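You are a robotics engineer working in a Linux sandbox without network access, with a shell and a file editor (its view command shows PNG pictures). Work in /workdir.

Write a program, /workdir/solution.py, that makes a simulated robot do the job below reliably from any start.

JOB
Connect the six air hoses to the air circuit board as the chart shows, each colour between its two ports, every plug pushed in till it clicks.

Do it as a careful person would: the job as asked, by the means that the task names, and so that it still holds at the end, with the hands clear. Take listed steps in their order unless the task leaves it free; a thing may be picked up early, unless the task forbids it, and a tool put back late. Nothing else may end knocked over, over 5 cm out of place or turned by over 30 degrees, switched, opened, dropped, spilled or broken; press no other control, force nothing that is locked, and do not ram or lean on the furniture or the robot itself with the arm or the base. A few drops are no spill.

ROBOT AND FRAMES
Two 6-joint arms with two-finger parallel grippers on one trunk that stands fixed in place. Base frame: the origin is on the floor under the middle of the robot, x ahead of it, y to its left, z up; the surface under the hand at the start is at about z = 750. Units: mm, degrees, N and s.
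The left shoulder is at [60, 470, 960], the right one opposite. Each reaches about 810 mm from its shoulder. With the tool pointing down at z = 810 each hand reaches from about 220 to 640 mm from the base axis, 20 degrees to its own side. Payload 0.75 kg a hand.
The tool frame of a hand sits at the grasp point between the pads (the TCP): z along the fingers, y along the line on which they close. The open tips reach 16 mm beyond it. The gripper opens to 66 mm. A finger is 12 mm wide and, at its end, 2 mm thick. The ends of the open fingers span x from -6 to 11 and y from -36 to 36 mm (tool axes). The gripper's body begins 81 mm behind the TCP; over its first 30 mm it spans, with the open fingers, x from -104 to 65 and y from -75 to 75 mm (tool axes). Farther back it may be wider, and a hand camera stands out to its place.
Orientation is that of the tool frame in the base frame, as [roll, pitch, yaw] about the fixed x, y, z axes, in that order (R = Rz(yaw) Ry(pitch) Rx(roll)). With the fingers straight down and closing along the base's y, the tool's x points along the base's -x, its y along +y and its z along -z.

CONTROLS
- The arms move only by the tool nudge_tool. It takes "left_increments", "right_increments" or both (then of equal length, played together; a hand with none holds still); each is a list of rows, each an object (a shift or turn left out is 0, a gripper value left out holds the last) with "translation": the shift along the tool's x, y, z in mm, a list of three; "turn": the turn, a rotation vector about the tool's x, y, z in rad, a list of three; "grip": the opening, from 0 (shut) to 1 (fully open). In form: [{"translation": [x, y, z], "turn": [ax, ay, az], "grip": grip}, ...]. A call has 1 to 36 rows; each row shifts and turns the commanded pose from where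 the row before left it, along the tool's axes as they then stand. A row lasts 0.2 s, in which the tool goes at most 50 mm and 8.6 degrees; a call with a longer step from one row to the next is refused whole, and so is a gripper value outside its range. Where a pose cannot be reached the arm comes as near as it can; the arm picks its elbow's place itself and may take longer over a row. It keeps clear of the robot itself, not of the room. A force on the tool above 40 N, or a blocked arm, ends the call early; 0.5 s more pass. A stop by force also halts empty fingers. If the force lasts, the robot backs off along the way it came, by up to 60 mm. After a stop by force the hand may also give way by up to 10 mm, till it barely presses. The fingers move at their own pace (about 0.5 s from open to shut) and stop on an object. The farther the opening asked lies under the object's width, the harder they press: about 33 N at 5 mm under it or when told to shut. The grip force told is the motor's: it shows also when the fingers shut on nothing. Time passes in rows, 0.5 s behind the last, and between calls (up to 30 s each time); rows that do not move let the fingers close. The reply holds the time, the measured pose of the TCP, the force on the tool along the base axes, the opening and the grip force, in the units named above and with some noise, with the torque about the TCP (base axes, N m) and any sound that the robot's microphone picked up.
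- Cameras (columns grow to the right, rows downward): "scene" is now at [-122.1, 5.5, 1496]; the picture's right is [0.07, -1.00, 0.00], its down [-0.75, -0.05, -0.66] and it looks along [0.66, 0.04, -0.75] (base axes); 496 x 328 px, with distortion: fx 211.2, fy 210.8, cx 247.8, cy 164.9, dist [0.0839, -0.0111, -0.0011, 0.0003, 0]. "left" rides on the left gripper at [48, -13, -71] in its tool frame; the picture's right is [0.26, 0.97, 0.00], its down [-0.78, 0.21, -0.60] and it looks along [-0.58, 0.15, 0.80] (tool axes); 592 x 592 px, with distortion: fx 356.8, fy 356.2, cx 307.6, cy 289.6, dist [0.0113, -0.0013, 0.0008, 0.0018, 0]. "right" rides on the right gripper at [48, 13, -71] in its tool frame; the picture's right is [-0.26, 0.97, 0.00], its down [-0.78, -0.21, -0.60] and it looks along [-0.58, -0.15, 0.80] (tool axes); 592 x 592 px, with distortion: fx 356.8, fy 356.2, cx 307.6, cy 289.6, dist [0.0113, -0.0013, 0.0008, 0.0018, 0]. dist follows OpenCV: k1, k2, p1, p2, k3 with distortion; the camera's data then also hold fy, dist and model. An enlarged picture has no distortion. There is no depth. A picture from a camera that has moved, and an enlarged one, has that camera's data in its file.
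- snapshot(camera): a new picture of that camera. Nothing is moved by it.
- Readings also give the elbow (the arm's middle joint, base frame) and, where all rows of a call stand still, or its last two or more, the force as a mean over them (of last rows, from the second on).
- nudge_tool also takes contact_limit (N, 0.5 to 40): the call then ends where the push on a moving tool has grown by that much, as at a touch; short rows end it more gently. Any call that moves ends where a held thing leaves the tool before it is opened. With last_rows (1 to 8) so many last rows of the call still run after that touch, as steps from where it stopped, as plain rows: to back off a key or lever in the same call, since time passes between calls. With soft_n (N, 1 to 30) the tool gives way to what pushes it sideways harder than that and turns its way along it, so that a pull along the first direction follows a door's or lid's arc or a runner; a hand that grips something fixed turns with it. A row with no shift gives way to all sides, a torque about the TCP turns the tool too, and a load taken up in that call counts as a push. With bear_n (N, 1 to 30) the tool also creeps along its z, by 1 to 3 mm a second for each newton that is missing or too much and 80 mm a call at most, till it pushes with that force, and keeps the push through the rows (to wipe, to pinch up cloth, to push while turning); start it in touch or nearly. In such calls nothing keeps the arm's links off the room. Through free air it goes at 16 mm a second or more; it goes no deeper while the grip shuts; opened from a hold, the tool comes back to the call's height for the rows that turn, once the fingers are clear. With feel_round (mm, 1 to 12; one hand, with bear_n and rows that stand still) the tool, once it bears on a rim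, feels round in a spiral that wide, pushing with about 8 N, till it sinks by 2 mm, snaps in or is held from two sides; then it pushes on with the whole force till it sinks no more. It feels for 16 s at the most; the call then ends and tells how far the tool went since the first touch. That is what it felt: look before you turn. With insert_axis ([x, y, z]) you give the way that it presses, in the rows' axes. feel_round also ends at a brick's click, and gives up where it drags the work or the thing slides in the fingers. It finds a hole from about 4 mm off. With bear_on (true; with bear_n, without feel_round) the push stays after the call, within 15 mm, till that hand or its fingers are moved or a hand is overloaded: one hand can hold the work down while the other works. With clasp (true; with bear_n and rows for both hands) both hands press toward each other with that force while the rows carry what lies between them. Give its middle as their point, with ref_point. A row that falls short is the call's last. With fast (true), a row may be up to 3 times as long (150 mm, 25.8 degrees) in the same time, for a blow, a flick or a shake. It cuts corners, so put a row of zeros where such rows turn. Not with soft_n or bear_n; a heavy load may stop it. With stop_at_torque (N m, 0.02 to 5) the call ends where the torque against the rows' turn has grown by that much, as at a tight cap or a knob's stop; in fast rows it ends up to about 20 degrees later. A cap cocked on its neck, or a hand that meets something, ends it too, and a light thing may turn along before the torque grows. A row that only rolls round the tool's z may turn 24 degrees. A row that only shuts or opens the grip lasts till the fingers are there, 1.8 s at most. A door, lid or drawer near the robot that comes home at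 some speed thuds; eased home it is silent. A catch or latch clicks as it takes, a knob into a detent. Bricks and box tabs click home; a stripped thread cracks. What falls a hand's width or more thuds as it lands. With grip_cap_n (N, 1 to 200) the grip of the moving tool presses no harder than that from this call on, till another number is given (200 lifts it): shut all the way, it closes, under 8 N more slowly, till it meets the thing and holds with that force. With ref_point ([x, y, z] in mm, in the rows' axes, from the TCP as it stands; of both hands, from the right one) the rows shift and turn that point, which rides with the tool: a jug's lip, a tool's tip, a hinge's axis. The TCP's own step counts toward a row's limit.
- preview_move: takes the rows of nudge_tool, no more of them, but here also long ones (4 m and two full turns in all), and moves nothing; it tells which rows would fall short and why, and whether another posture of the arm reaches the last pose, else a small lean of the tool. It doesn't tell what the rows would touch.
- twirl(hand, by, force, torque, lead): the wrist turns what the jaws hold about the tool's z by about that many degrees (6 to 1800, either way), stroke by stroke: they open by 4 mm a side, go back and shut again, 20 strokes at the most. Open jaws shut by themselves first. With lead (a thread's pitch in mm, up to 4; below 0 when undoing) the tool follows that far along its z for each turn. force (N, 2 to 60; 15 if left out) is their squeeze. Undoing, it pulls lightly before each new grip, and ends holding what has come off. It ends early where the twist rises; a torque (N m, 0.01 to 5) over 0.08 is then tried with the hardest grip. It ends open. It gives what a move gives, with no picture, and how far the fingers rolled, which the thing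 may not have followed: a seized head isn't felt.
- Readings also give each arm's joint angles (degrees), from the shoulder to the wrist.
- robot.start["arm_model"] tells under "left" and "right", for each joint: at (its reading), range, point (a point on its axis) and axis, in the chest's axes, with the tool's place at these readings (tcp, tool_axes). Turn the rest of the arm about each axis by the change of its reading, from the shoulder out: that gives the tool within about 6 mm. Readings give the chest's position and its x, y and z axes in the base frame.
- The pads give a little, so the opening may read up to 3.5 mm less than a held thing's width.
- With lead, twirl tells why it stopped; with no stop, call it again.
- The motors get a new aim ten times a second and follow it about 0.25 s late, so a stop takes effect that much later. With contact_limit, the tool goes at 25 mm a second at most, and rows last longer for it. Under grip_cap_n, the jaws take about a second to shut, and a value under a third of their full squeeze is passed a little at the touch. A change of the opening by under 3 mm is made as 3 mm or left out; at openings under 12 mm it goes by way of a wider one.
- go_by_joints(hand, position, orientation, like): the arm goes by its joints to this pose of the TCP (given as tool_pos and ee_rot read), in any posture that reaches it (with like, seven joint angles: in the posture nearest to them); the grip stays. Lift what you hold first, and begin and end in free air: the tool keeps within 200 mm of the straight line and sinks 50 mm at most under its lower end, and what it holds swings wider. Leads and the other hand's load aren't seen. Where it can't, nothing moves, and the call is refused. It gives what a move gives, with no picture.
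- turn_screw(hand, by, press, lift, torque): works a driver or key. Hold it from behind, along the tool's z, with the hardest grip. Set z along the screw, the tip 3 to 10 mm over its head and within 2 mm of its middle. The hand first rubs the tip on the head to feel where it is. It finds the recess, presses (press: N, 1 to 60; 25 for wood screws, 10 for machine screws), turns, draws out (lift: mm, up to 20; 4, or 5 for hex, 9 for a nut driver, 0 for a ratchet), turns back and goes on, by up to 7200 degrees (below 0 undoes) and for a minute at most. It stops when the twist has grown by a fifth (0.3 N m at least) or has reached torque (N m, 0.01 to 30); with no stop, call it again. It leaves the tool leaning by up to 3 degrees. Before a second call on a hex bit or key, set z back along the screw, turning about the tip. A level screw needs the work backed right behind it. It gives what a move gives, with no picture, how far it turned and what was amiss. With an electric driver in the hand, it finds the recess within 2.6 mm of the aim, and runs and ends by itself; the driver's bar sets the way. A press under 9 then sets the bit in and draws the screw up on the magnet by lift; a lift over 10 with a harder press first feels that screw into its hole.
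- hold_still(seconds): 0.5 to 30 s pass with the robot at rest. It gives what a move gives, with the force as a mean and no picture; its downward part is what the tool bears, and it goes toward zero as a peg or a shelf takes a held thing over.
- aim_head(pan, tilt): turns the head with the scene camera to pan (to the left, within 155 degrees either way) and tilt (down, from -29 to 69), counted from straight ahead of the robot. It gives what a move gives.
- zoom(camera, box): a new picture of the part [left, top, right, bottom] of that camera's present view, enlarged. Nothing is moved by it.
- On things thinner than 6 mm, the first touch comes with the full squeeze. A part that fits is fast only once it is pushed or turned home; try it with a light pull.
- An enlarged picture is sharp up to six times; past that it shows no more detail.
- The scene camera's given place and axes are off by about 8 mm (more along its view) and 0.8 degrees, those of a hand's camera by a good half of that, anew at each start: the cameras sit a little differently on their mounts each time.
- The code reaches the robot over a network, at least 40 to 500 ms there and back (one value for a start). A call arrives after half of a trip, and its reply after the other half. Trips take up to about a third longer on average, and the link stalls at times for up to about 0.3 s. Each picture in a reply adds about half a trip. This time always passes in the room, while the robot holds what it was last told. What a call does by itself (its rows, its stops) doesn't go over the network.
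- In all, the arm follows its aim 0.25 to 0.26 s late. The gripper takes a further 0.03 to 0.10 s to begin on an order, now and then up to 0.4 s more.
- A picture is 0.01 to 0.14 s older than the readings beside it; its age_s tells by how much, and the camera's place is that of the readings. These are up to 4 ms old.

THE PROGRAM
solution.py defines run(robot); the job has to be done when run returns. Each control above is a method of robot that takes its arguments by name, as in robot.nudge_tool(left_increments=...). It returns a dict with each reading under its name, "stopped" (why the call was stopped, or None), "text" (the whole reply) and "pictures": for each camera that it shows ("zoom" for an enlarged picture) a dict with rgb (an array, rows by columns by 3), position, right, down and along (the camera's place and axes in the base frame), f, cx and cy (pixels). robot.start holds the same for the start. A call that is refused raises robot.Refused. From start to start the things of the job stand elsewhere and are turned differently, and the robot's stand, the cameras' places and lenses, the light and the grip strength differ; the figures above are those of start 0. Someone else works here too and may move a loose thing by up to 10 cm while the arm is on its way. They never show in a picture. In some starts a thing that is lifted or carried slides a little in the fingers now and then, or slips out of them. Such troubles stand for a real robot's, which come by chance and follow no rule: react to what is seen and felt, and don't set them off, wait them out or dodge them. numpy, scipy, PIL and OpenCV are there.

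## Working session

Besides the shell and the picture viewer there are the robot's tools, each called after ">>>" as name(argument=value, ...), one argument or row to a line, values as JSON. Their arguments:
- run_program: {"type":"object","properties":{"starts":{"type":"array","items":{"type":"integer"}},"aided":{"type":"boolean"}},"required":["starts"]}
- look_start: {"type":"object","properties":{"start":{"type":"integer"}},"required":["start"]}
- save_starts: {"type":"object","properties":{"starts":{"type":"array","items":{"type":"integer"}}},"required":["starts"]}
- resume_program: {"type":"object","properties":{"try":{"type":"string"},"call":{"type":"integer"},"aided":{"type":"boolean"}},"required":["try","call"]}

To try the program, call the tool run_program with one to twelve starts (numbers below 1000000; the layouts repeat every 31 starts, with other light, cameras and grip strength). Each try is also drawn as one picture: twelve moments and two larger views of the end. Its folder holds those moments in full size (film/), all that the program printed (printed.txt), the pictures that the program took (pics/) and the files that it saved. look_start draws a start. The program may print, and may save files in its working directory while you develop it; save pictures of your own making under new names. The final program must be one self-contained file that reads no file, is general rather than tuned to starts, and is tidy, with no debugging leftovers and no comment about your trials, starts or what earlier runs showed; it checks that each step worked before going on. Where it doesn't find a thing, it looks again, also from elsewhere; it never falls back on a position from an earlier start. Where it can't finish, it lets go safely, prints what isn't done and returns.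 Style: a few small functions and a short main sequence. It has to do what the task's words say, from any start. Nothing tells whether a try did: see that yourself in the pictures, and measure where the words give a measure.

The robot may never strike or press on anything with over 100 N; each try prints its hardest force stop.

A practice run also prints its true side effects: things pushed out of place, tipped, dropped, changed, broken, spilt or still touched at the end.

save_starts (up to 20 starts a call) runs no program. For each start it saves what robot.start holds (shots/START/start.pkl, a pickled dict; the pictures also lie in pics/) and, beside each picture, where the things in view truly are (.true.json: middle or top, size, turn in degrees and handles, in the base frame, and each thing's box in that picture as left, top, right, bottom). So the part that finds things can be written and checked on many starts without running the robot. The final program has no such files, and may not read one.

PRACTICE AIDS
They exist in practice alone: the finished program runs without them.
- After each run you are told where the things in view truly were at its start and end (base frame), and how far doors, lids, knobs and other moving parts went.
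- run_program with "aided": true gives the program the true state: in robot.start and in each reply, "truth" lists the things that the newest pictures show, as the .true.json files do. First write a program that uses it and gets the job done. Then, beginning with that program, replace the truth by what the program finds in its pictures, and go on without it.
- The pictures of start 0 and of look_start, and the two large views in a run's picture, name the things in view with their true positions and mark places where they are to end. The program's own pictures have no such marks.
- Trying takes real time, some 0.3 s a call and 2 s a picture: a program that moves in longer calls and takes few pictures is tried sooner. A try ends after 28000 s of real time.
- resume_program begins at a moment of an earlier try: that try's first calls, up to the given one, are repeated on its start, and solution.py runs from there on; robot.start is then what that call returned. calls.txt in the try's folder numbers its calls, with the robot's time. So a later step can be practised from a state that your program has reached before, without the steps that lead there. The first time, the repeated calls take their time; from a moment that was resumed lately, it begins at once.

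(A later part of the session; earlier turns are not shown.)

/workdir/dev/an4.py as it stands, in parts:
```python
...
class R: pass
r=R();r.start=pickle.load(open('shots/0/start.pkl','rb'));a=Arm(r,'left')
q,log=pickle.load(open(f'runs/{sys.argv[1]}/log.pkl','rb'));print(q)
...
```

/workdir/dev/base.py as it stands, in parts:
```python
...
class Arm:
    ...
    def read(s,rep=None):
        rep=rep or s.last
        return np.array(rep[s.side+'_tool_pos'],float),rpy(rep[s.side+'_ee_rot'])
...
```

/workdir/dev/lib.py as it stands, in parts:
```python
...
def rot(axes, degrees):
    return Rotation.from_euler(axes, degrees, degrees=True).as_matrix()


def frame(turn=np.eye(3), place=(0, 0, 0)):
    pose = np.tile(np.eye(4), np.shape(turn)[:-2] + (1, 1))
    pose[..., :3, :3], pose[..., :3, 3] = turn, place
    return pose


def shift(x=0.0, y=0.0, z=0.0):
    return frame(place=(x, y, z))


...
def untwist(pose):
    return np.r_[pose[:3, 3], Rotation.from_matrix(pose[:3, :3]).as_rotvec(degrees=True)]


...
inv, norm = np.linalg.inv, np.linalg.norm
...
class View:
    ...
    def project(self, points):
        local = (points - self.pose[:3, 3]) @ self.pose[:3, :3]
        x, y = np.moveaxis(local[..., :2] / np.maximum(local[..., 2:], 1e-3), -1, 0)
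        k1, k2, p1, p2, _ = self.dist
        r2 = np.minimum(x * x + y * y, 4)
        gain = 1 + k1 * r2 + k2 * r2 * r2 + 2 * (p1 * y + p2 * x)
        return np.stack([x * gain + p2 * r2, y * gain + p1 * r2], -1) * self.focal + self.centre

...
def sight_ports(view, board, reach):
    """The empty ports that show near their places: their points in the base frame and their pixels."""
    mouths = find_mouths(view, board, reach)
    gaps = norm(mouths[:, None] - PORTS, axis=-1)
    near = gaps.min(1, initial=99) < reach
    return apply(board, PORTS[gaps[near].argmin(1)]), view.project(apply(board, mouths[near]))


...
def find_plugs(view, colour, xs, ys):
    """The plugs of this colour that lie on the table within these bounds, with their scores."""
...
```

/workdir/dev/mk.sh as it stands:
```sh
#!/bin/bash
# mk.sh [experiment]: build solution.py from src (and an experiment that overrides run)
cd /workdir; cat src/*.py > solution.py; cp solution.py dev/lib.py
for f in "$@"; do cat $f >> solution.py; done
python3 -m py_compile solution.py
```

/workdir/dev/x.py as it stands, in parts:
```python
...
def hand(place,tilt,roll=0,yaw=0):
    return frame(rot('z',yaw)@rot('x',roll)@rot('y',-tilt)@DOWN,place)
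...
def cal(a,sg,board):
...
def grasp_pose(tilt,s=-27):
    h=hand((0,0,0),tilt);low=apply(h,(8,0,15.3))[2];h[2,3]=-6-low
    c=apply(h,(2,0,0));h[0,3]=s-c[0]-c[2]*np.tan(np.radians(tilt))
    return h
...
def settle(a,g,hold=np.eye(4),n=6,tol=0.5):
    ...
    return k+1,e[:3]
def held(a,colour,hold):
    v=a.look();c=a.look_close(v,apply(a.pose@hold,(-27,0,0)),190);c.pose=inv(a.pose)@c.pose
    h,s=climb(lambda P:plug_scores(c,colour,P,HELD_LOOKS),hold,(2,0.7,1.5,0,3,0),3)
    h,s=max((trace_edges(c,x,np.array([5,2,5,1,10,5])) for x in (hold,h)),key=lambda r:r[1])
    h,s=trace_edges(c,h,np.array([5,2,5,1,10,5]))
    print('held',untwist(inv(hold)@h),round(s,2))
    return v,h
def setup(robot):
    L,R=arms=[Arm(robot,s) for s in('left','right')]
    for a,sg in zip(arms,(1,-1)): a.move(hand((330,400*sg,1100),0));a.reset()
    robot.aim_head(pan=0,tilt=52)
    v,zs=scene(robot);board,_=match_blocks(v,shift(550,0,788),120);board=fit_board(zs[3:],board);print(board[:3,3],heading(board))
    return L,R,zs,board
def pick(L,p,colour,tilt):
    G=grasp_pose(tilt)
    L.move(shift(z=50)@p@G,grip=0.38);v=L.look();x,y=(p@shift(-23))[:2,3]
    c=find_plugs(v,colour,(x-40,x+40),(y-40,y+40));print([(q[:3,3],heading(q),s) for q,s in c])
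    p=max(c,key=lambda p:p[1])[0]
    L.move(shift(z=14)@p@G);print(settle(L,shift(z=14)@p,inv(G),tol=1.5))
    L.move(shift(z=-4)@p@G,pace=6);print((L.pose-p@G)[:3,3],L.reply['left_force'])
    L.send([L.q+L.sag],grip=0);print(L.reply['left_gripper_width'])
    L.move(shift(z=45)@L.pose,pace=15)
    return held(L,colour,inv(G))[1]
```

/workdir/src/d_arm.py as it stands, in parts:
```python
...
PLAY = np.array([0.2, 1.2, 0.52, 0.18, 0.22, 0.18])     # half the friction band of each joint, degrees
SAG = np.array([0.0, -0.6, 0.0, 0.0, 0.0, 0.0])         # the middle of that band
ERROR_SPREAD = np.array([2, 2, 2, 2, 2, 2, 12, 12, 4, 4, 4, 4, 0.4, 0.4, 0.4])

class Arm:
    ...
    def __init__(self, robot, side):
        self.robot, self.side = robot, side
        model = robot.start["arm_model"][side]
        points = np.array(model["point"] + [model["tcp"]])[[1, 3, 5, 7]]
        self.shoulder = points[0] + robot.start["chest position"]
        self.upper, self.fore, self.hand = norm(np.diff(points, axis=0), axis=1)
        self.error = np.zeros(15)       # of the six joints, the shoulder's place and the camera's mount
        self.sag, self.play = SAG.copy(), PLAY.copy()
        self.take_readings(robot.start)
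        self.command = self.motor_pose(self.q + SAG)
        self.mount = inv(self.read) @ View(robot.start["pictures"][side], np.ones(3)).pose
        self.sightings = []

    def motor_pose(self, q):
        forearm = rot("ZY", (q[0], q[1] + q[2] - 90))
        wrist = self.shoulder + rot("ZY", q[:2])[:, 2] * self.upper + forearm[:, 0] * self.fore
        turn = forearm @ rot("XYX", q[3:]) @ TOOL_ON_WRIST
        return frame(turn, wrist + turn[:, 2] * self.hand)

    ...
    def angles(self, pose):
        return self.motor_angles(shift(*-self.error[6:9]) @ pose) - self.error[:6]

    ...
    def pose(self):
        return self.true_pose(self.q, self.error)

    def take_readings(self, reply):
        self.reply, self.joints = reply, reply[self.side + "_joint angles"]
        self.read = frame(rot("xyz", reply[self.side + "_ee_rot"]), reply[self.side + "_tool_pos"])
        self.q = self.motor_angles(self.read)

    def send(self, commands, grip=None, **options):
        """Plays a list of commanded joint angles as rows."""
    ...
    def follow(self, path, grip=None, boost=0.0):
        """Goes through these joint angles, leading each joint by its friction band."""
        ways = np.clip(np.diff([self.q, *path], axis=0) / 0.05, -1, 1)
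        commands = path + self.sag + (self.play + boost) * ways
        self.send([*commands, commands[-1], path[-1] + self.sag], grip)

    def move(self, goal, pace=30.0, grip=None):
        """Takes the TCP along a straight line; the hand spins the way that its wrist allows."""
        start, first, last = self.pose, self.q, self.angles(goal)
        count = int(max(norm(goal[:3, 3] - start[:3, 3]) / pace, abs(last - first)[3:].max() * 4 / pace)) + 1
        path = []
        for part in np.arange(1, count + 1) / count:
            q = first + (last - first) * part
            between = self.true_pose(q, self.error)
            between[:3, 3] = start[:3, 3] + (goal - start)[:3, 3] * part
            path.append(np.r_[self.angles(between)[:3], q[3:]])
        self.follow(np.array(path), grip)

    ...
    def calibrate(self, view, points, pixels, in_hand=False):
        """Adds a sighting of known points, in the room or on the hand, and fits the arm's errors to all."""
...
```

>>> run_program(
  starts=[5],
  aided=true,
)

```text
start 5: the program ran to its end; ended at 248 s after 170 calls; force stops 0; side effects: yellow hose a is still touched; picture: runs/014_start5/film.png
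truly, at the start (base frame, mm): green air hose middle [262.0, 79.0, 753.0]; green hose plug middle [272.0, 199.0, 756.0], turned -178.0 degrees; green hose plug middle [253.0, -42.0, 756.0], turned -98.0 degrees; red air hose middle [311.0, -242.0, 753.0]; red hose plug middle [293.0, -86.0, 756.0], turned 174.0 degrees; red hose plug middle [330.0, -397.0, 756.0], turned 153.0 degrees; black air hose middle [265.0, -77.0, 753.0]; black hose plug middle [297.0, 40.0, 756.0], turned 163.0 degrees; black hose plug middle [240.0, -195.0, 756.0], turned 168.0 degrees; blue air hose middle [346.0, -48.0, 753.0]; blue hose plug middle [368.0, 131.0, 756.0], turned 170.0 degrees; blue hose plug middle [340.0, -228.0, 756.0], turned -179.0 degrees; yellow air hose middle [452.0, -43.0, 753.0]; yellow hose plug middle [460.0, 98.0, 756.0], turned -1.0 degrees; yellow hose plug middle [444.0, -184.0, 756.0], turned 176.0 degrees; tall black liner middle [466.0, 347.0, 781.0], turned -90.0 degrees
truly, at the end (base frame, mm): green air hose middle [262.0, 79.0, 753.0]; green hose plug middle [272.0, 199.0, 756.0], turned -178.0 degrees; green hose plug middle [253.0, -42.0, 756.0], turned -98.0 degrees; orange air hose middle [213.0, -180.0, 753.0]; orange hose plug middle [216.0, -301.0, 756.0], turned -178.0 degrees; red air hose middle [311.0, -242.0, 753.0]; red hose plug middle [293.0, -86.0, 756.0], turned 174.0 degrees; red hose plug middle [330.0, -397.0, 756.0], turned 153.0 degrees; black air hose middle [265.0, -77.0, 753.0]; black hose plug middle [297.0, 40.0, 756.0], turned 163.0 degrees; black hose plug middle [240.0, -195.0, 756.0], turned 168.0 degrees; blue air hose middle [346.0, -48.0, 753.0]; blue hose plug middle [368.0, 131.0, 756.0], turned 170.0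 degrees; blue hose plug middle [340.0, -228.0, 756.0], turned -179.0 degrees; yellow air hose middle [380.0, -8.0, 755.0]; yellow hose plug middle [453.0, 76.0, 761.0], turned -100.0 degrees
[ 510.3 -111.4  788. ] -0.6382229617819698
5 0.3; 2 1.1; 4 0.6; 3 1.2; fingers [99. 98.] 0.18368633936472634 [-0.8  0.4 -0.5  0.6  1.2 -1.9 11.3  0.9 -3.3 -4.6  0.5 12.   0.  -0.2 -0.2]
[464.9 122.  756. ] 81.0
[(array([466.3, 116.3, 756. ]), np.float64(87.00000000000001), np.float64(0.43293699212705467))]
(6, array([8.5, 7.2, 6.1]))
[-5.9 12.1 -3. ] [10.9, -14.0, 7.4]
11.0
held [-11.3   0.2   0.1   0.    2.9   0.7] 0.75
held [-0.1  0.1  0.1 -0.  -0.   0.3] 0.82
2 [[ 0.4 -0.4]
 [-0.3 -1. ]] 0.661644007336406 [-0.8  0.4 -0.5  0.6  1.2 -1.9 11.   0.9 -3.5 -4.6  0.5 12.  -0.  -0.2 -0.2]
0 0 (6, array([-10.5,  13.7, -14.7])) -> [ -5.   12.6 -12.6   2.1   2.8  -2. ] [2.8, -3.7, -1.2] []
held [-0.   0.  -0.1  0.   0.1  0.1] 0.82
0 0 (6, array([-11.1,  14.5, -15.2])) -> [ -5.9  13.2 -12.7   1.9   2.8  -2. ] [3.8, -5.4, -1.3] []
held [-0.   0.  -0.1 -0.   0.1  0. ] 0.86
1 0 (6, array([-11.4,  12.1, -13.9])) -> [ -6.1  14.  -13.8   1.9   2.8  -2.1] [5.6, -7.9, -1.3] []
-1 0 (6, array([-11.1,  10.8, -13.7])) -> [ -6.1  12.2 -12.5   1.9   2.7  -1.9] [5.4, -6.2, -0.2] []
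0 1 (6, array([-12.1,  12.6, -14.8])) -> [ -5.8  13.1 -11.5   2.    2.8  -2. ] [5.5, -5.9, -1.1] []
0 -1 (6, array([-13.5,  13.8, -17. ])) -> [ -7.   13.  -14.8   1.9   2.7  -2.1] [5.6, -5.6, -1.0] []
2 0 (6, array([-10.4,  11.1, -13.3])) -> [ -7.   16.2 -12.6   2.    2.9  -1.9] [-2.4, 4.0, -0.3] []
-2 0 (6, array([-13.1,  13.7, -16.5])) -> [ -5.9  10.7 -11.6   1.9   2.6  -2. ] [6.1, -4.9, -0.9] []
0 2 (6, array([-10.8,  11.4,  -7.7])) -> [ -6.2  13.8 -10.1   2.    2.8  -2.1] [5.2, -5.7, -0.8] []
0 -2 (6, array([-11.9,  10.8, -10.5])) -> [ -6.9  14.5 -14.3   2.    2.8  -2.2] [1.1, -0.8, -0.4] []
3 0 (6, array([-12. ,  13.9, -15.1])) -> [ -5.5  15.8 -11.7   1.8   2.5  -2. ] [4.5, -4.9, -0.7] []
-3 0 (6, array([-12.4,  13.2, -15.8])) -> [ -5.9  10.5 -12.6   1.9   2.7  -2. ] [3.9, -4.8, -1.2] []
0 3 (6, array([-13.6,  14.7, -16.5])) -> [-5.9 13.1 -8.1  1.9  2.6 -1.9] [4.5, -5.1, -1.5] []
0 -3 (6, array([-12.4,  12.8, -11.2])) -> [ -7.3  13.7 -15.6   1.8   2.7  -2.1] [4.8, -5.1, -1.5] []
held [-0.2 -0.  -0.1  0.   0.3  0. ] 0.88
```

```bash
cd /workdir && python3 - <<'E'
import pickle,numpy as np
np.set_printoptions(precision=2,suppress=True,linewidth=200,sign=' ',floatmode='fixed')
board,p,hold,err,mount,SV=pickle.load(open('runs/014_start5/log.pkl','rb'))
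for k,g,e0,e1,b in SV[:14]:print(k,g.round(),e1,b)
E
head -12 runs/014_start5/calls.txt; sed -n '/def reset/,/def move/p' src/d_arm.py; grep -v "^$" runs/014_start5/printed.txt | head -3
```

```text
0 [ -50.00   89.00    0.00   17.00  107.00 -132.00] [  0.20   6.71 -13.46   0.11   4.98  -0.85] [ 0.00  0.00  0.00  0.00  0.00  0.00]
1 [ -50.00   89.00    0.00   17.00  107.00 -132.00] [  0.01   7.35 -15.70   0.01   6.13  -0.48] [ 0.14  0.35  0.35 -0.07  0.35  0.35]
2 [ -50.00   89.00    0.00   17.00  107.00 -132.00] [  0.03   7.56 -14.87   0.01   5.66  -0.68] [ 0.14  0.70  0.70 -0.06  0.70  0.68]
3 [ -50.00   89.00    0.00   17.00  107.00 -132.00] [ -0.07   7.48 -14.53   0.11   5.45  -0.65] [ 0.15  1.05  1.05 -0.06  1.05  1.03]
4 [ -50.00   89.00    0.00   17.00  107.00 -132.00] [  0.32   7.10 -14.35  -0.27   5.15  -0.84] [ 0.12  1.40  1.40 -0.04  1.40  1.38]
5 [ -50.00   89.00    0.00   17.00  107.00 -132.00] [  0.27   7.73 -14.88  -0.11   5.79  -0.72] [-0.11  1.75  1.75 -0.23  1.75  1.73]
0 [-49.00  55.00  67.00  25.00  33.00 -67.00] [-0.48  0.41 -2.60  3.07  0.66 -5.19] [ 0.00  0.00  0.00  0.00  0.00  0.00]
1 [-49.00  55.00  67.00  25.00  33.00 -67.00] [-0.44  0.07 -2.35  2.89  0.42 -4.97] [ 0.34  0.28  0.35  0.35  0.35  0.35]
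2 [-49.00  55.00  67.00  25.00  33.00 -67.00] [-0.56  0.13 -2.43  3.11  0.50 -5.61] [ 0.65  0.33  0.70  0.70  0.64  0.70]
3 [-49.00  55.00  67.00  25.00  33.00 -67.00] [-0.42  0.03 -2.32  2.34  0.44 -4.72] [ 1.00  0.42  1.05  1.05  0.99  1.05]
4 [-49.00  55.00  67.00  25.00  33.00 -67.00] [-0.49  0.07 -2.72  2.35  0.80 -4.61] [ 1.29  0.45  1.40  1.40  1.30  1.40]
5 [-49.00  55.00  67.00  25.00  33.00 -67.00] [-0.63  0.07 -2.63  3.10  0.69 -5.50] [ 1.63  0.48  1.75  1.75  1.65  1.75]
0 [-49.00  55.00  67.00  25.00  33.00 -67.00] [-0.56  0.46 -2.72  3.37  0.59 -5.56] [ 0.00  0.00  0.00  0.00  0.00  0.00]
1 [-49.00  55.00  67.00  25.00  33.00 -67.00] [-0.52  0.38 -2.69  3.33  0.46 -5.37] [ 0.35  0.32  0.35  0.35  0.35  0.35]
1 3.4 s nudge_tool
2 4.2 s go_by_joints
3 6.7 s nudge_tool
4 7.5 s go_by_joints
5 8.7 s aim_head
6 8.8 s snapshot
7 8.9 s zoom
8 9.0 s zoom
9 9.1 s zoom
10 9.2 s zoom
11 9.3 s zoom
12 9.3 s zoom
    def reset(self):
        """Gives the motors a known aim at the place where the arm is."""
        self.command = self.motor_pose(self.q + self.sag)
        angles = Rotation.from_matrix(self.command[:3, :3]).as_euler("xyz", degrees=True)
        self.take_readings(self.robot.go_by_joints(hand=self.side, position=self.command[:3, 3].tolist(),
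                                                   orientation=angles.tolist(), like=self.joints))

    def follow(self, path, grip=None, boost=0.0):
        """Goes through these joint angles, leading each joint by its friction band."""
        ways = np.clip(np.diff([self.q, *path], axis=0) / 0.05, -1, 1)
        commands = path + self.sag + (self.play + boost) * ways
        self.send([*commands, commands[-1], path[-1] + self.sag], grip)

    def move(self, goal, pace=30.0, grip=None):
[ 510.3 -111.4  788. ] -0.6382229617819698
5 0.3; 2 1.1; 4 0.6; 3 1.2; fingers [99. 98.] 0.18368633936472634 [-0.8  0.4 -0.5  0.6  1.2 -1.9 11.3  0.9 -3.3 -4.6  0.5 12.   0.  -0.2 -0.2]
[464.9 122.  756. ] 81.0
```

```bash
cd /workdir && python3 - <<'E'
import pickle
d=pickle.load(open('shots/0/start.pkl','rb'))
for s in ('left','right'):print(d['arm_model'][s]['range'],d['arm_model'][s]['at'])
s=open('src/d_arm.py').read()
s=s.replace('''    def take_readings(self, reply):''','''    def strain(self, pose):
        """Zero where the arm holds this pose with ease, 1 or more where it cannot."""
        q = self.angles(pose)
        return (np.maximum(np.maximum(EASY[0] - q, q - EASY[1]) / MARGIN, 0) ** 2).sum()

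    def take_readings(self, reply):''')
s=s.replace("ERROR_SPREAD =","EASY = np.array([(-130, -30, 50, -90, 25, -150), (130, 85, 140, 90, 110, 150)])\nMARGIN = np.array([20, 15, 25, 60, 15, 22])            # beyond the easy range of each joint\nERROR_SPREAD =")
open('src/d_arm.py','w').write(s)
E
cat > dev/e4.py <<'E'
def run(robot):
    L,R,zs,board=setup(robot)
    plugs=[p for z in zs for p in find_plugs(z,'yellow',(150,board[0,3]-10),(-500,520)) if p[1]>0.25]
    opts=[]
    for (p,_),a,t,r,y in itertools.product(plugs,(L,R),(15,20,25,30),range(-30,31,10),(159,63)):
        G=grasp_pose(t);port=board@shift(0,y,0)@frame(rot('x',r))
        opts.append((a.strain(p@G)+a.strain(shift(z=50)@p@G)+a.strain(port@shift(12)@G)+a.strain(port@shift(-20)@G)+abs(r)/200+abs(t-20)/100,a,p,t,r,port))
    c,L,p,t,r,port=min(opts,key=lambda o:o[0]);print(c,L.side,p[:3,3],t,r,port[:3,3])
    sg=1 if L.side=='left' else -1
    L.move(hand((330,200*sg,1000),0))
    cal(L,sg,board)
    hold=pick(L,p,'yellow',t)
    L.move(shift(-15,0,45)@port@inv(hold));v,hold=held(L,'yellow',hold)
    pts,px=sight_ports(v,board,19);print(len(pts),(v.project(pts)-px).T,L.calibrate(v,pts,px),L.error)
    for dy,dz in ((0,0),(0,0),(1,0),(-1,0),(0,1),(0,-1),(2,0),(-2,0),(0,2),(0,-2),(3,0),(-3,0),(0,3),(0,-3)):
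        g=port@shift(-4,dy,dz)
        L.move(g@inv(hold),pace=15);r=settle(L,g,hold)
        L.move(g@shift(9)@inv(hold),pace=2)
        print(dy,dz,r,'->',untwist(inv(port)@L.pose@hold),L.reply[L.side+'_force'],[l for l in L.reply['text'].split('\n') if 'sound' in l or 'click' in l])
        if dy==dz==0:held(L,'yellow',hold)
        L.move(L.pose@hold@shift(-12)@inv(hold),pace=4)
    held(L,'yellow',hold)
    pickle.dump((board,p,hold,L.error,L.mount,SV),open('log.pkl','wb'))
E
sed -i "s/L.reply\['left_force'\]/L.reply[L.side+'_force']/; s/L.reply\['left_gripper_width'\]/L.reply[L.side+'_gripper_width']/" dev/x.py
dev/mk.sh dev/x.py dev/e4.py
```

```text
[[-175.0, 175.0], [-104.0, 70.0], [0.0, 0.0], [2.0, 178.0], [-175.0, 175.0], [-105.0, 126.0], [-175.0, 175.0]] [49.25, 1.32, 0.0, 75.82, 0.0, 103.46, 49.2]
[[-175.0, 175.0], [-104.0, 70.0], [0.0, 0.0], [2.0, 178.0], [-175.0, 175.0], [-105.0, 126.0], [-175.0, 175.0]] [53.32, 23.68, 0.0, 66.58, 0.08, 90.66, 53.16]
```

>>> run_program(
  starts=[5],
  aided=true,
)

```text
start 5: the program ran to its end; ended at 228 s after 168 calls; force stops 0; side effects: yellow hose b is still touched; picture: runs/015_start5/film.png
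truly, at the start (base frame, mm): green air hose middle [262.0, 79.0, 753.0]; green hose plug middle [272.0, 199.0, 756.0], turned -178.0 degrees; green hose plug middle [253.0, -42.0, 756.0], turned -98.0 degrees; red air hose middle [311.0, -242.0, 753.0]; red hose plug middle [293.0, -86.0, 756.0], turned 174.0 degrees; red hose plug middle [330.0, -397.0, 756.0], turned 153.0 degrees; black air hose middle [265.0, -77.0, 753.0]; black hose plug middle [297.0, 40.0, 756.0], turned 163.0 degrees; black hose plug middle [240.0, -195.0, 756.0], turned 168.0 degrees; blue air hose middle [346.0, -48.0, 753.0]; blue hose plug middle [368.0, 131.0, 756.0], turned 170.0 degrees; blue hose plug middle [340.0, -228.0, 756.0], turned -179.0 degrees; yellow air hose middle [452.0, -43.0, 753.0]; yellow hose plug middle [460.0, 98.0, 756.0], turned -1.0 degrees; yellow hose plug middle [444.0, -184.0, 756.0], turned 176.0 degrees; tall black liner middle [466.0, 347.0, 781.0], turned -90.0 degrees
truly, at the end (base frame, mm): green air hose middle [262.0, 79.0, 753.0]; green hose plug middle [272.0, 199.0, 756.0], turned -178.0 degrees; green hose plug middle [253.0, -42.0, 756.0], turned -98.0 degrees; orange air hose middle [213.0, -180.0, 753.0]; orange hose plug middle [216.0, -301.0, 756.0], turned -178.0 degrees; red air hose middle [311.0, -242.0, 753.0]; red hose plug middle [293.0, -86.0, 756.0], turned 174.0 degrees; red hose plug middle [330.0, -397.0, 756.0], turned 153.0 degrees; black air hose middle [265.0, -77.0, 753.0]; black hose plug middle [297.0, 40.0, 756.0], turned 163.0 degrees; black hose plug middle [240.0, -195.0, 756.0], turned 168.0 degrees; blue air hose middle [346.0, -48.0, 753.0]; blue hose plug middle [368.0, 131.0, 756.0], turned 170.0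 degrees; blue hose plug middle [340.0, -228.0, 756.0], turned -179.0 degrees; yellow air hose middle [405.0, 15.0, 754.0]; yellow hose plug middle [458.0, 127.0, 756.0], turned -48.0 degrees
[ 510.3 -111.4  788. ] -0.6289228933281719
0.03773981502417324 right [ 440.9 -206.6  756. ] 20 0 [511.  -48.4 788. ]
5 0.3; 4 0.2; 6 0.6; 3 0.5; fingers [97. 97.] 0.5529733444668068 [-0.3  0.4  0.8 -0.9 -1.1 -0.5  2.2  5.5  2.3  2.3 -4.6  3.7 -0.  -0.2 -0.1]
[(array([ 446.3, -204.6,  756. ]), np.float64(-94.5), np.float64(0.67844246568775)), (array([ 446.1, -204.1,  756. ]), np.float64(-94.5), np.float64(0.6756739519812314))]
(4, array([-1.5,  0.4, -0.7]))
[-3.6 -2.4 -2.4] [-13.6, -12.3, 10.0]
10.8
held [-2.2 -0.3 -0.2 -0.   2.6 -1. ] 0.64
held [-0.  -0.1  0.1 -0.  -0.2 -0.2] 0.76
3 [[-3.2 -2.4 -2.3]
 [-0.  -0.5 -0.9]] 1.0239515202084135 [-0.4  0.7  0.6 -0.9 -1.1 -0.5  0.7  5.9  4.1  2.3 -4.4  3.7  0.1 -0.2 -0.1]
0 0 (6, array([-0.8, -0.8, -1.4])) -> [  2.5  -3.4 -13.9  -0.8   0.9  -0.1] [7.0, 7.8, -0.7] []
held [ 0.2  0.2 -0.  -0.  -0.1  0.5] 0.74
0 0 (6, array([-1. , -1.1,  0.1])) -> [  0.9  -3.6 -12.6  -0.9   1.   -0.2] [-0.2, -0.5, -0.9] []
held [ 0.2  0.3 -0.1 -0.   0.1  0.7] 0.72
1 0 (6, array([ -4.5,  -5.4, -16.5])) -> [-1.   1.  -5.8 -0.3  0.8 -0.1] [0.2, 3.3, 3.3] []
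-1 0 (6, array([-2. , -0.6, -3.8])) -> [  2.   -5.8 -13.6  -1.    0.9  -0.1] [6.6, 6.4, -0.7] []
0 1 (6, array([-1.7, -2. , -3.9])) -> [  2.5  -4.9 -12.8  -1.    1.    0. ] [2.7, 2.4, -1.3] []
0 -1 (6, array([ -4.7,  -6.6, -21.6])) -> [  2.4  -3.8 -10.7  -0.6   0.6  -0. ] [5.5, 6.0, -0.8] []
2 0 (6, array([-1. , -4.1, -7.6])) -> [  2.9  -3.1 -12.   -0.9   0.8  -0.2] [6.0, 7.1, -0.3] []
-2 0 (6, array([ -2.9,  -3.6, -13. ])) -> [  1.4  -5.6 -10.5  -0.7   0.8   0.1] [5.0, 5.7, 0.9] []
0 2 (6, array([-1.6, -2.1, -4.9])) -> [  2.7  -5.2 -10.6  -1.    0.9  -0.3] [5.2, 7.9, -0.5] []
0 -2 (6, array([-0.2, -0.8, -0.8])) -> [  2.7  -4.2 -13.5  -0.9   0.8  -0.2] [3.5, 5.5, -0.1] []
3 0 (6, array([-1.5, -2.6, -6.5])) -> [  1.6  -2.2 -13.7  -1.3   1.   -0.2] [3.6, 4.7, -0.6] []
-3 0 (6, array([-2.7, -3.8, -8.7])) -> [  1.6  -7.7 -13.9  -0.9   1.    0. ] [4.7, 4.8, -0.6] []
0 3 (6, array([-0.3, -0.1, -0.5])) -> [  1.   -3.4 -10.   -1.    1.1   0.1] [-1.8, -1.7, -0.9] []
0 -3 (6, array([-1.6, -2.6, -6.5])) -> [  2.8  -5.  -15.6  -1.    1.   -0.2] [3.9, 5.2, -0.6] []
held [-0.1  0.4 -0.2  0.   0.6  0.8] 0.78
```

```bash
cd /workdir && python3 - <<'E'
import pickle,numpy as np
np.set_printoptions(precision=2,suppress=True,linewidth=200,sign=' ',floatmode='fixed')
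board,p,hold,err,mount,SV=pickle.load(open('runs/015_start5/log.pkl','rb'))
print(SV[0][1],SV[8][1])
for k,g,e0,e1,b in SV[:34]:print(k,e0 if k==0 else ' '*37,e1,b)
E
```

```text
[ 42.58  60.25  57.19 -13.01  77.79 142.37] [ 50.78  60.38  53.93 -20.86  52.69  61.98]
0 [-0.07 -0.60 -0.46 -0.06 -0.07  0.14] [-0.03 -0.55 -0.48 -0.16  0.10 -0.25] [ 0.00  0.00  0.00  0.00  0.00  0.00]
1                                       [ 0.01 -0.58  0.04 -0.14  0.02  0.08] [ 0.02  0.35  0.34  0.11 -0.07 -0.18]
2                                       [-0.05 -0.42 -0.22  0.24 -0.10  0.10] [ 0.01  0.70  0.31  0.21 -0.05 -0.23]
3                                       [-0.08 -0.22  0.34 -0.01  0.01 -0.07] [ 0.01  1.00  0.20  0.04 -0.09 -0.16]
0 [-0.07 -1.05  0.09 -0.16 -0.26 -0.13] [-0.01 -0.96 -0.54 -0.06  0.12  0.18] [ 0.00  0.00  0.00  0.00  0.00  0.00]
1                                       [-0.00 -0.88 -0.51 -0.00  0.08  0.00] [ 0.01  0.35 -0.35  0.04 -0.08 -0.13]
2                                       [-0.05 -0.63 -0.25 -0.10 -0.03 -0.32] [ 0.01  0.70  0.00  0.05 -0.03 -0.13]
3                                       [ 0.09 -0.46  0.29  0.01 -0.09  0.15] [ 0.01  1.05  0.18  0.05 -0.05 -0.13]
4                                       [-0.06 -0.08 -0.25 -0.34  0.03  0.08] [-0.05  1.37 -0.03  0.04 -0.01 -0.23]
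5                                       [ 0.01 -0.08 -0.05 -0.14 -0.12 -0.11] [-0.09  1.43 -0.21 -0.02 -0.03 -0.18]
0 [ 0.12 -1.14 -0.78 -0.05  0.44 -0.01] [-0.02 -1.09 -0.59  0.06  0.16 -0.04] [ 0.00  0.00  0.00  0.00  0.00  0.00]
1                                       [ 0.10 -0.91 -0.05 -0.27 -0.08  0.19] [-0.01  0.35  0.35 -0.04  0.11  0.00]
2                                       [-0.04 -0.51  0.27 -0.22 -0.07  0.15] [-0.03  0.70  0.39 -0.24  0.06 -0.11]
3                                       [-0.02 -0.34 -0.47 -0.19  0.01  0.08] [-0.06  1.05  0.20 -0.08  0.11 -0.01]
4                                       [-0.03 -0.09 -0.21 -0.12 -0.13 -0.01] [-0.05  1.29 -0.13  0.05  0.10  0.05]
5                                       [-0.01  0.17 -0.26 -0.02 -0.14 -0.00] [-0.04  1.35  0.02  0.14  0.09  0.04]
0 [ 0.06 -0.84 -0.75  0.04  0.29 -0.03] [-0.16 -0.83 -0.38 -0.01  0.05 -0.19] [ 0.00  0.00  0.00  0.00  0.00  0.00]
1                                       [-0.11 -0.82 -0.33 -0.03  0.02 -0.11] [-0.11  0.35  0.26 -0.00  0.04  0.08]
2                                       [-0.08 -0.69  0.22 -0.24 -0.35  0.05] [-0.03  0.70  0.49 -0.00  0.05  0.15]
3                                       [ 0.07 -0.19 -0.87 -0.00  0.29 -0.12] [ 0.02  1.05  0.34  0.10 -0.04  0.12]
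4                                       [-0.00  0.04 -0.54 -0.13  0.16 -0.05] [-0.03  1.19 -0.01  0.10 -0.24  0.05]
5                                       [-0.05 -1.40 -0.30  0.05 -0.22 -0.16] [-0.03  1.16  0.34  0.11 -0.13  0.08]
0 [ 0.02 -1.25 -0.62  0.09  0.38 -0.27] [ 0.02 -1.19 -0.26 -0.25 -0.11  0.06] [ 0.00  0.00  0.00  0.00  0.00  0.00]
1                                       [ 0.05 -0.63 -0.52 -0.30  0.19  0.20] [ 0.00  0.35  0.18 -0.17 -0.07 -0.04]
2                                       [-0.02 -0.11 -0.49  0.18  0.24 -0.27] [ 0.02  0.70  0.53  0.04 -0.21  0.10]
3                                       [-0.11 -0.20 -0.28  0.04  0.28 -0.23] [ 0.00  0.78  0.88 -0.09 -0.04 -0.09]
4                                       [ 0.02 -0.17 -0.75 -0.06  0.39 -0.27] [ 0.04  0.91  1.07 -0.06  0.16  0.08]
5                                       [-0.02 -0.11 -0.46 -0.22  0.36  0.17] [ 0.02  1.03  1.42 -0.09  0.43  0.27]
0 [-0.05 -0.92 -0.74 -0.16  0.27  0.07] [ 0.02 -0.93 -0.63  0.10  0.16 -0.38] [ 0.00  0.00  0.00  0.00  0.00  0.00]
1                                       [-0.01 -0.70 -0.34 -0.12  0.23 -0.02] [-0.01  0.35  0.35 -0.07  0.11 -0.26]
2                                       [-0.02 -0.13 -0.29 -0.14 -0.15 -0.03] [-0.02  0.70  0.59 -0.16  0.27 -0.25]
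3                                       [ 0.03 -0.11 -0.18  0.10  0.16 -0.19] [-0.01  0.79  0.79 -0.06  0.16 -0.23]
4                                       [ 0.08 -0.10 -0.72 -0.18  0.44  0.25] [-0.02  0.87  0.91 -0.13  0.04 -0.14]
5                                       [ 0.06 -0.08 -0.51 -0.22  0.19  0.23] [ 0.01  0.94  1.26 -0.26  0.35 -0.32]
```

```bash
cd /workdir && python3 - <<'E'
s=open('src/d_arm.py').read()
a=s.index('PLAY =');b=s.index('EASY =')
s=s[:a]+'''# By how many degrees its aim has to lead each joint when it turns back and forth.
LEADS = np.array([(-0.2, -2.1, -0.55, -0.2, -0.2, -0.2), (0.2, 0.5, 0.5, 0.2, 0.2, 0.2)])
'''+s[b:]
s=s.replace("self.sag, self.play = SAG.copy(), PLAY.copy()","self.leads = LEADS.copy()")
s=s.replace("self.motor_pose(self.q + SAG)","self.motor_pose(self.q + LEADS.mean(0))").replace("self.motor_pose(self.q + self.sag)","self.motor_pose(self.q + self.leads.mean(0))")
a=s.index('    def follow');b=s.index('    def move')
s=s[:a]+'''    def follow(self, path, grip=None, free=True):
        """Goes through these joint angles, leading each joint; in free air it learns the leads."""
        forth = np.clip(np.diff([self.q, *path], axis=0) / 0.08 + 0.5, 0, 1)
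        self.send(path + self.leads[0] * (1 - forth) + self.leads[1] * forth, grip)
        if free:
            miss = np.clip(path[-1] - self.q, -1, 1)
            self.leads += 0.7 * np.array([1 - forth[-1], forth[-1]]) * miss

'''+s[b:]
s=s.replace("def move(self, goal, pace=30.0, grip=None):","def move(self, goal, pace=30.0, grip=None, free=True):").replace("self.follow(np.array(path), grip)","self.follow(np.array(path), grip, free)")
open('src/d_arm.py','w').write(s)
s=open('dev/x.py').read()
a=s.index('SV=[]');b=s.index('def held')
s=s[:a]+'''SV=[]
def steps(a,g,way,ds,hold=np.eye(4)):
    out=[]
    for d in ds:
        gg=g@shift(*np.multiply(way,-d));goal=a.angles(gg@inv(hold));e0=goal-a.q
        a.move(gg@inv(hold),pace=15 if norm((a.pose@hold-gg)[:3,3])>8 else 1.2)
        SV.append((d,goal,e0,goal-a.q,a.leads.copy()));out.append(untwist(inv(gg)@a.pose@hold)[:3])
    return np.array(out)
'''+s[b:]
s=s.replace("L.move(shift(z=14)@p@G);print(settle(L,shift(z=14)@p,inv(G),tol=1.5))","print(steps(L,p,(0,0,-1),(30,22,14),inv(G)).ravel())")
s=s.replace("pace=6);","pace=6,free=False);").replace("L.q+L.sag","L.q+L.leads[1]*(0,1,0,0,0,0)")
open('dev/x.py','w').write(s)
s=open('dev/e4.py').read()
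a=s.index('    for dy,dz');b=s.index("    held(L,'yellow',hold)\n    pickle")
s=s[:a]+'''    for dy,dz in ((0,0),(0,0),(1,0),(-1,0),(0,1),(0,-1),(2,0),(-2,0),(0,2),(0,-2),(3,0),(-3,0),(0,3),(0,-3)):
        g=port@shift(0,dy,dz)
        r=steps(L,g,(1,0,0),(20,15,11,8,5,2),hold)
        L.move(g@shift(6)@inv(hold),pace=1.2,free=False)
        print(dy,dz,r[2:,1:].ravel(),'->',untwist(inv(port)@L.pose@hold)[:3],L.reply[L.side+'_force'],[l for l in L.reply['text'].split('\\n') if 'sound' in l or 'click' in l])
        if dy==dz==0:held(L,'yellow',hold)
        L.move(L.pose@hold@shift(-12)@inv(hold),pace=4,free=False)
'''+s[b:]
open('dev/e4.py','w').write(s)
E
dev/mk.sh dev/x.py dev/e4.py
```

```text
(no output)
```

>>> run_program(
  starts=[5],
  aided=true,
)

```text
start 5: the program ran to its end; ended at 194 s after 152 calls; force stops 0; side effects: yellow hose b is still touched; picture: runs/016_start5/film.png
truly, at the start (base frame, mm): green air hose middle [262.0, 79.0, 753.0]; green hose plug middle [272.0, 199.0, 756.0], turned -178.0 degrees; green hose plug middle [253.0, -42.0, 756.0], turned -98.0 degrees; red air hose middle [311.0, -242.0, 753.0]; red hose plug middle [293.0, -86.0, 756.0], turned 174.0 degrees; red hose plug middle [330.0, -397.0, 756.0], turned 153.0 degrees; black air hose middle [265.0, -77.0, 753.0]; black hose plug middle [297.0, 40.0, 756.0], turned 163.0 degrees; black hose plug middle [240.0, -195.0, 756.0], turned 168.0 degrees; blue air hose middle [346.0, -48.0, 753.0]; blue hose plug middle [368.0, 131.0, 756.0], turned 170.0 degrees; blue hose plug middle [340.0, -228.0, 756.0], turned -179.0 degrees; yellow air hose middle [452.0, -43.0, 753.0]; yellow hose plug middle [460.0, 98.0, 756.0], turned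 -1.0 degrees; yellow hose plug middle [444.0, -184.0, 756.0], turned 176.0 degrees; tall black liner middle [466.0, 347.0, 781.0], turned -90.0 degrees
truly, at the end (base frame, mm): green air hose middle [262.0, 79.0, 753.0]; green hose plug middle [272.0, 199.0, 756.0], turned -178.0 degrees; green hose plug middle [253.0, -42.0, 756.0], turned -98.0 degrees; orange air hose middle [213.0, -180.0, 753.0]; orange hose plug middle [216.0, -301.0, 756.0], turned -178.0 degrees; red air hose middle [311.0, -242.0, 753.0]; red hose plug middle [293.0, -86.0, 756.0], turned 174.0 degrees; red hose plug middle [330.0, -397.0, 756.0], turned 153.0 degrees; black air hose middle [265.0, -77.0, 753.0]; black hose plug middle [297.0, 40.0, 756.0], turned 163.0 degrees; black hose plug middle [240.0, -195.0, 756.0], turned 168.0 degrees; blue air hose middle [346.0, -48.0, 753.0]; blue hose plug middle [368.0, 131.0, 756.0], turned 170.0 degrees; blue hose plug middle [340.0, -228.0, 756.0], turned -179.0 degrees; yellow air hose middle [403.0, 20.0, 761.0]; yellow hose plug middle [458.0, 126.0, 756.0], turned -51.0 degrees
[ 510.4 -111.4  788. ] -0.6356296465570793
0.03754667580788792 right [ 442.1 -207.1  756. ] 20 0 [511.1 -48.4 788. ]
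5 0.4; 4 0.2; 5 0.4; 3 0.6; fingers [97. 97.] 0.5911269715145409 [-0.3  0.2  1.  -0.9 -1.2 -0.5  3.1  6.5  2.1  2.3 -4.6  3.7 -0.  -0.2 -0.1]
[(array([ 447.2, -204.6,  756. ]), np.float64(-94.5), np.float64(0.7063861717627056))]
[ 0.8 -1.9 -1.9 -0.8  1.3  1.3 -0.1  0.1 -0.2]
[ 0.1 -0.5 -1.9] [-11.3, -10.5, 8.6]
10.8
held [ 0.2  0.1  0.4  0.   1.8 -0.2] 0.62
held [-0.1 -0.   0.2  0.   0.1 -0.4] 0.74
3 [[-6.2 -5.2 -3.7]
 [-2.1 -2.6 -4.1]] 1.4157364274367978 [-0.4  0.8  0.5 -0.9 -1.  -0.5  0.3  5.8  4.9  2.3 -4.4  3.8  0.1 -0.2 -0.1]
0 0 [-0.7 -2.4  0.3  0.7  0.8  0.9  0.2 -0.1] -> [ 0.2  0.8 -0.6] [-17.2, -15.5, 6.0] []
held [ 0.1 -0.5  0.2  0.  -0.6 -0.4] 0.75
0 0 [-1.4 -1.2 -1.6 -1.5 -0.6 -0.4 -0.9 -0.9] -> [ 0.4  0.6 -0.8] [-19.5, -17.7, 6.1] []
held [ 0.1 -0.5  0.4  0.  -1.  -0.4] 0.74
1 0 [-0.4 -0.3  0.2  0.6 -0.3 -0.  -0.3 -0.2] -> [-0.3  1.2 -1.4] [-19.2, -18.6, 6.1] []
-1 0 [-0.1 -0.3 -0.4 -0.9  0.2  0.6 -0.7 -0.2] -> [ 1.5 -0.  -1.1] [-15.6, -15.2, 3.9] []
0 1 [-0.7 -0.5  0.3 -0.6 -0.6 -0.1  0.   0.3] -> [-0.9  3.1 -0.4] [-15.4, -12.9, 2.7] []
0 -1 [ 0.8 -0.   0.   0.6 -0.9 -0.   0.4 -0.4] -> [ 0.4  0.2 -1.4] [-18.4, -16.3, 4.6] []
2 0 [ 0.   0.2  0.9 -0.1 -1.  -0.1  0.6 -0.6] -> [-1.1  3.4 -2.3] [-15.2, -13.1, 2.7] []
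-2 0 [ 0.1  0.5  0.8  0.2  0.1  0.2 -1.  -0.1] -> [ 1.1 -0.  -1.4] [-13.4, -13.0, 2.8] []
0 2 [-0.1 -0.1  0.1 -0.4 -0.6 -0.9  0.5  0.3] -> [-1.   2.1  0.5] [-16.8, -12.8, 2.8] []
0 -2 [-0.2 -0.6 -1.2 -0.3  0.   0.8  0.5 -0.1] -> [ 0.3  0.2 -1.8] [-16.1, -15.9, 4.6] []
3 0 [ 0.5 -0.  -0.7  0.2  0.3  0.5 -0.1 -0.8] -> [-1.1  5.1 -3.3] [-17.1, -14.6, 2.3] []
-3 0 [-0.1 -0.4 -1.2 -0.5  1.   0.2 -0.4  0.3] -> [ 1.  -0.3 -1.4] [-11.9, -11.2, 1.7] []
0 3 [-0.3 -0.1 -0.3 -0.3  0.3 -0.   0.2 -0.6] -> [-1.1  2.9  0.7] [-16.7, -12.6, 2.3] []
0 -3 [ 0.4 -0.2 -0.1 -0.2 -0.6 -0.8  0.3  0.4] -> [-0.7  1.2 -4.2] [-20.2, -18.0, 5.4] []
held [-0.1 -0.6  2.6 -0.  -5.3 -0.7] 0.75
```

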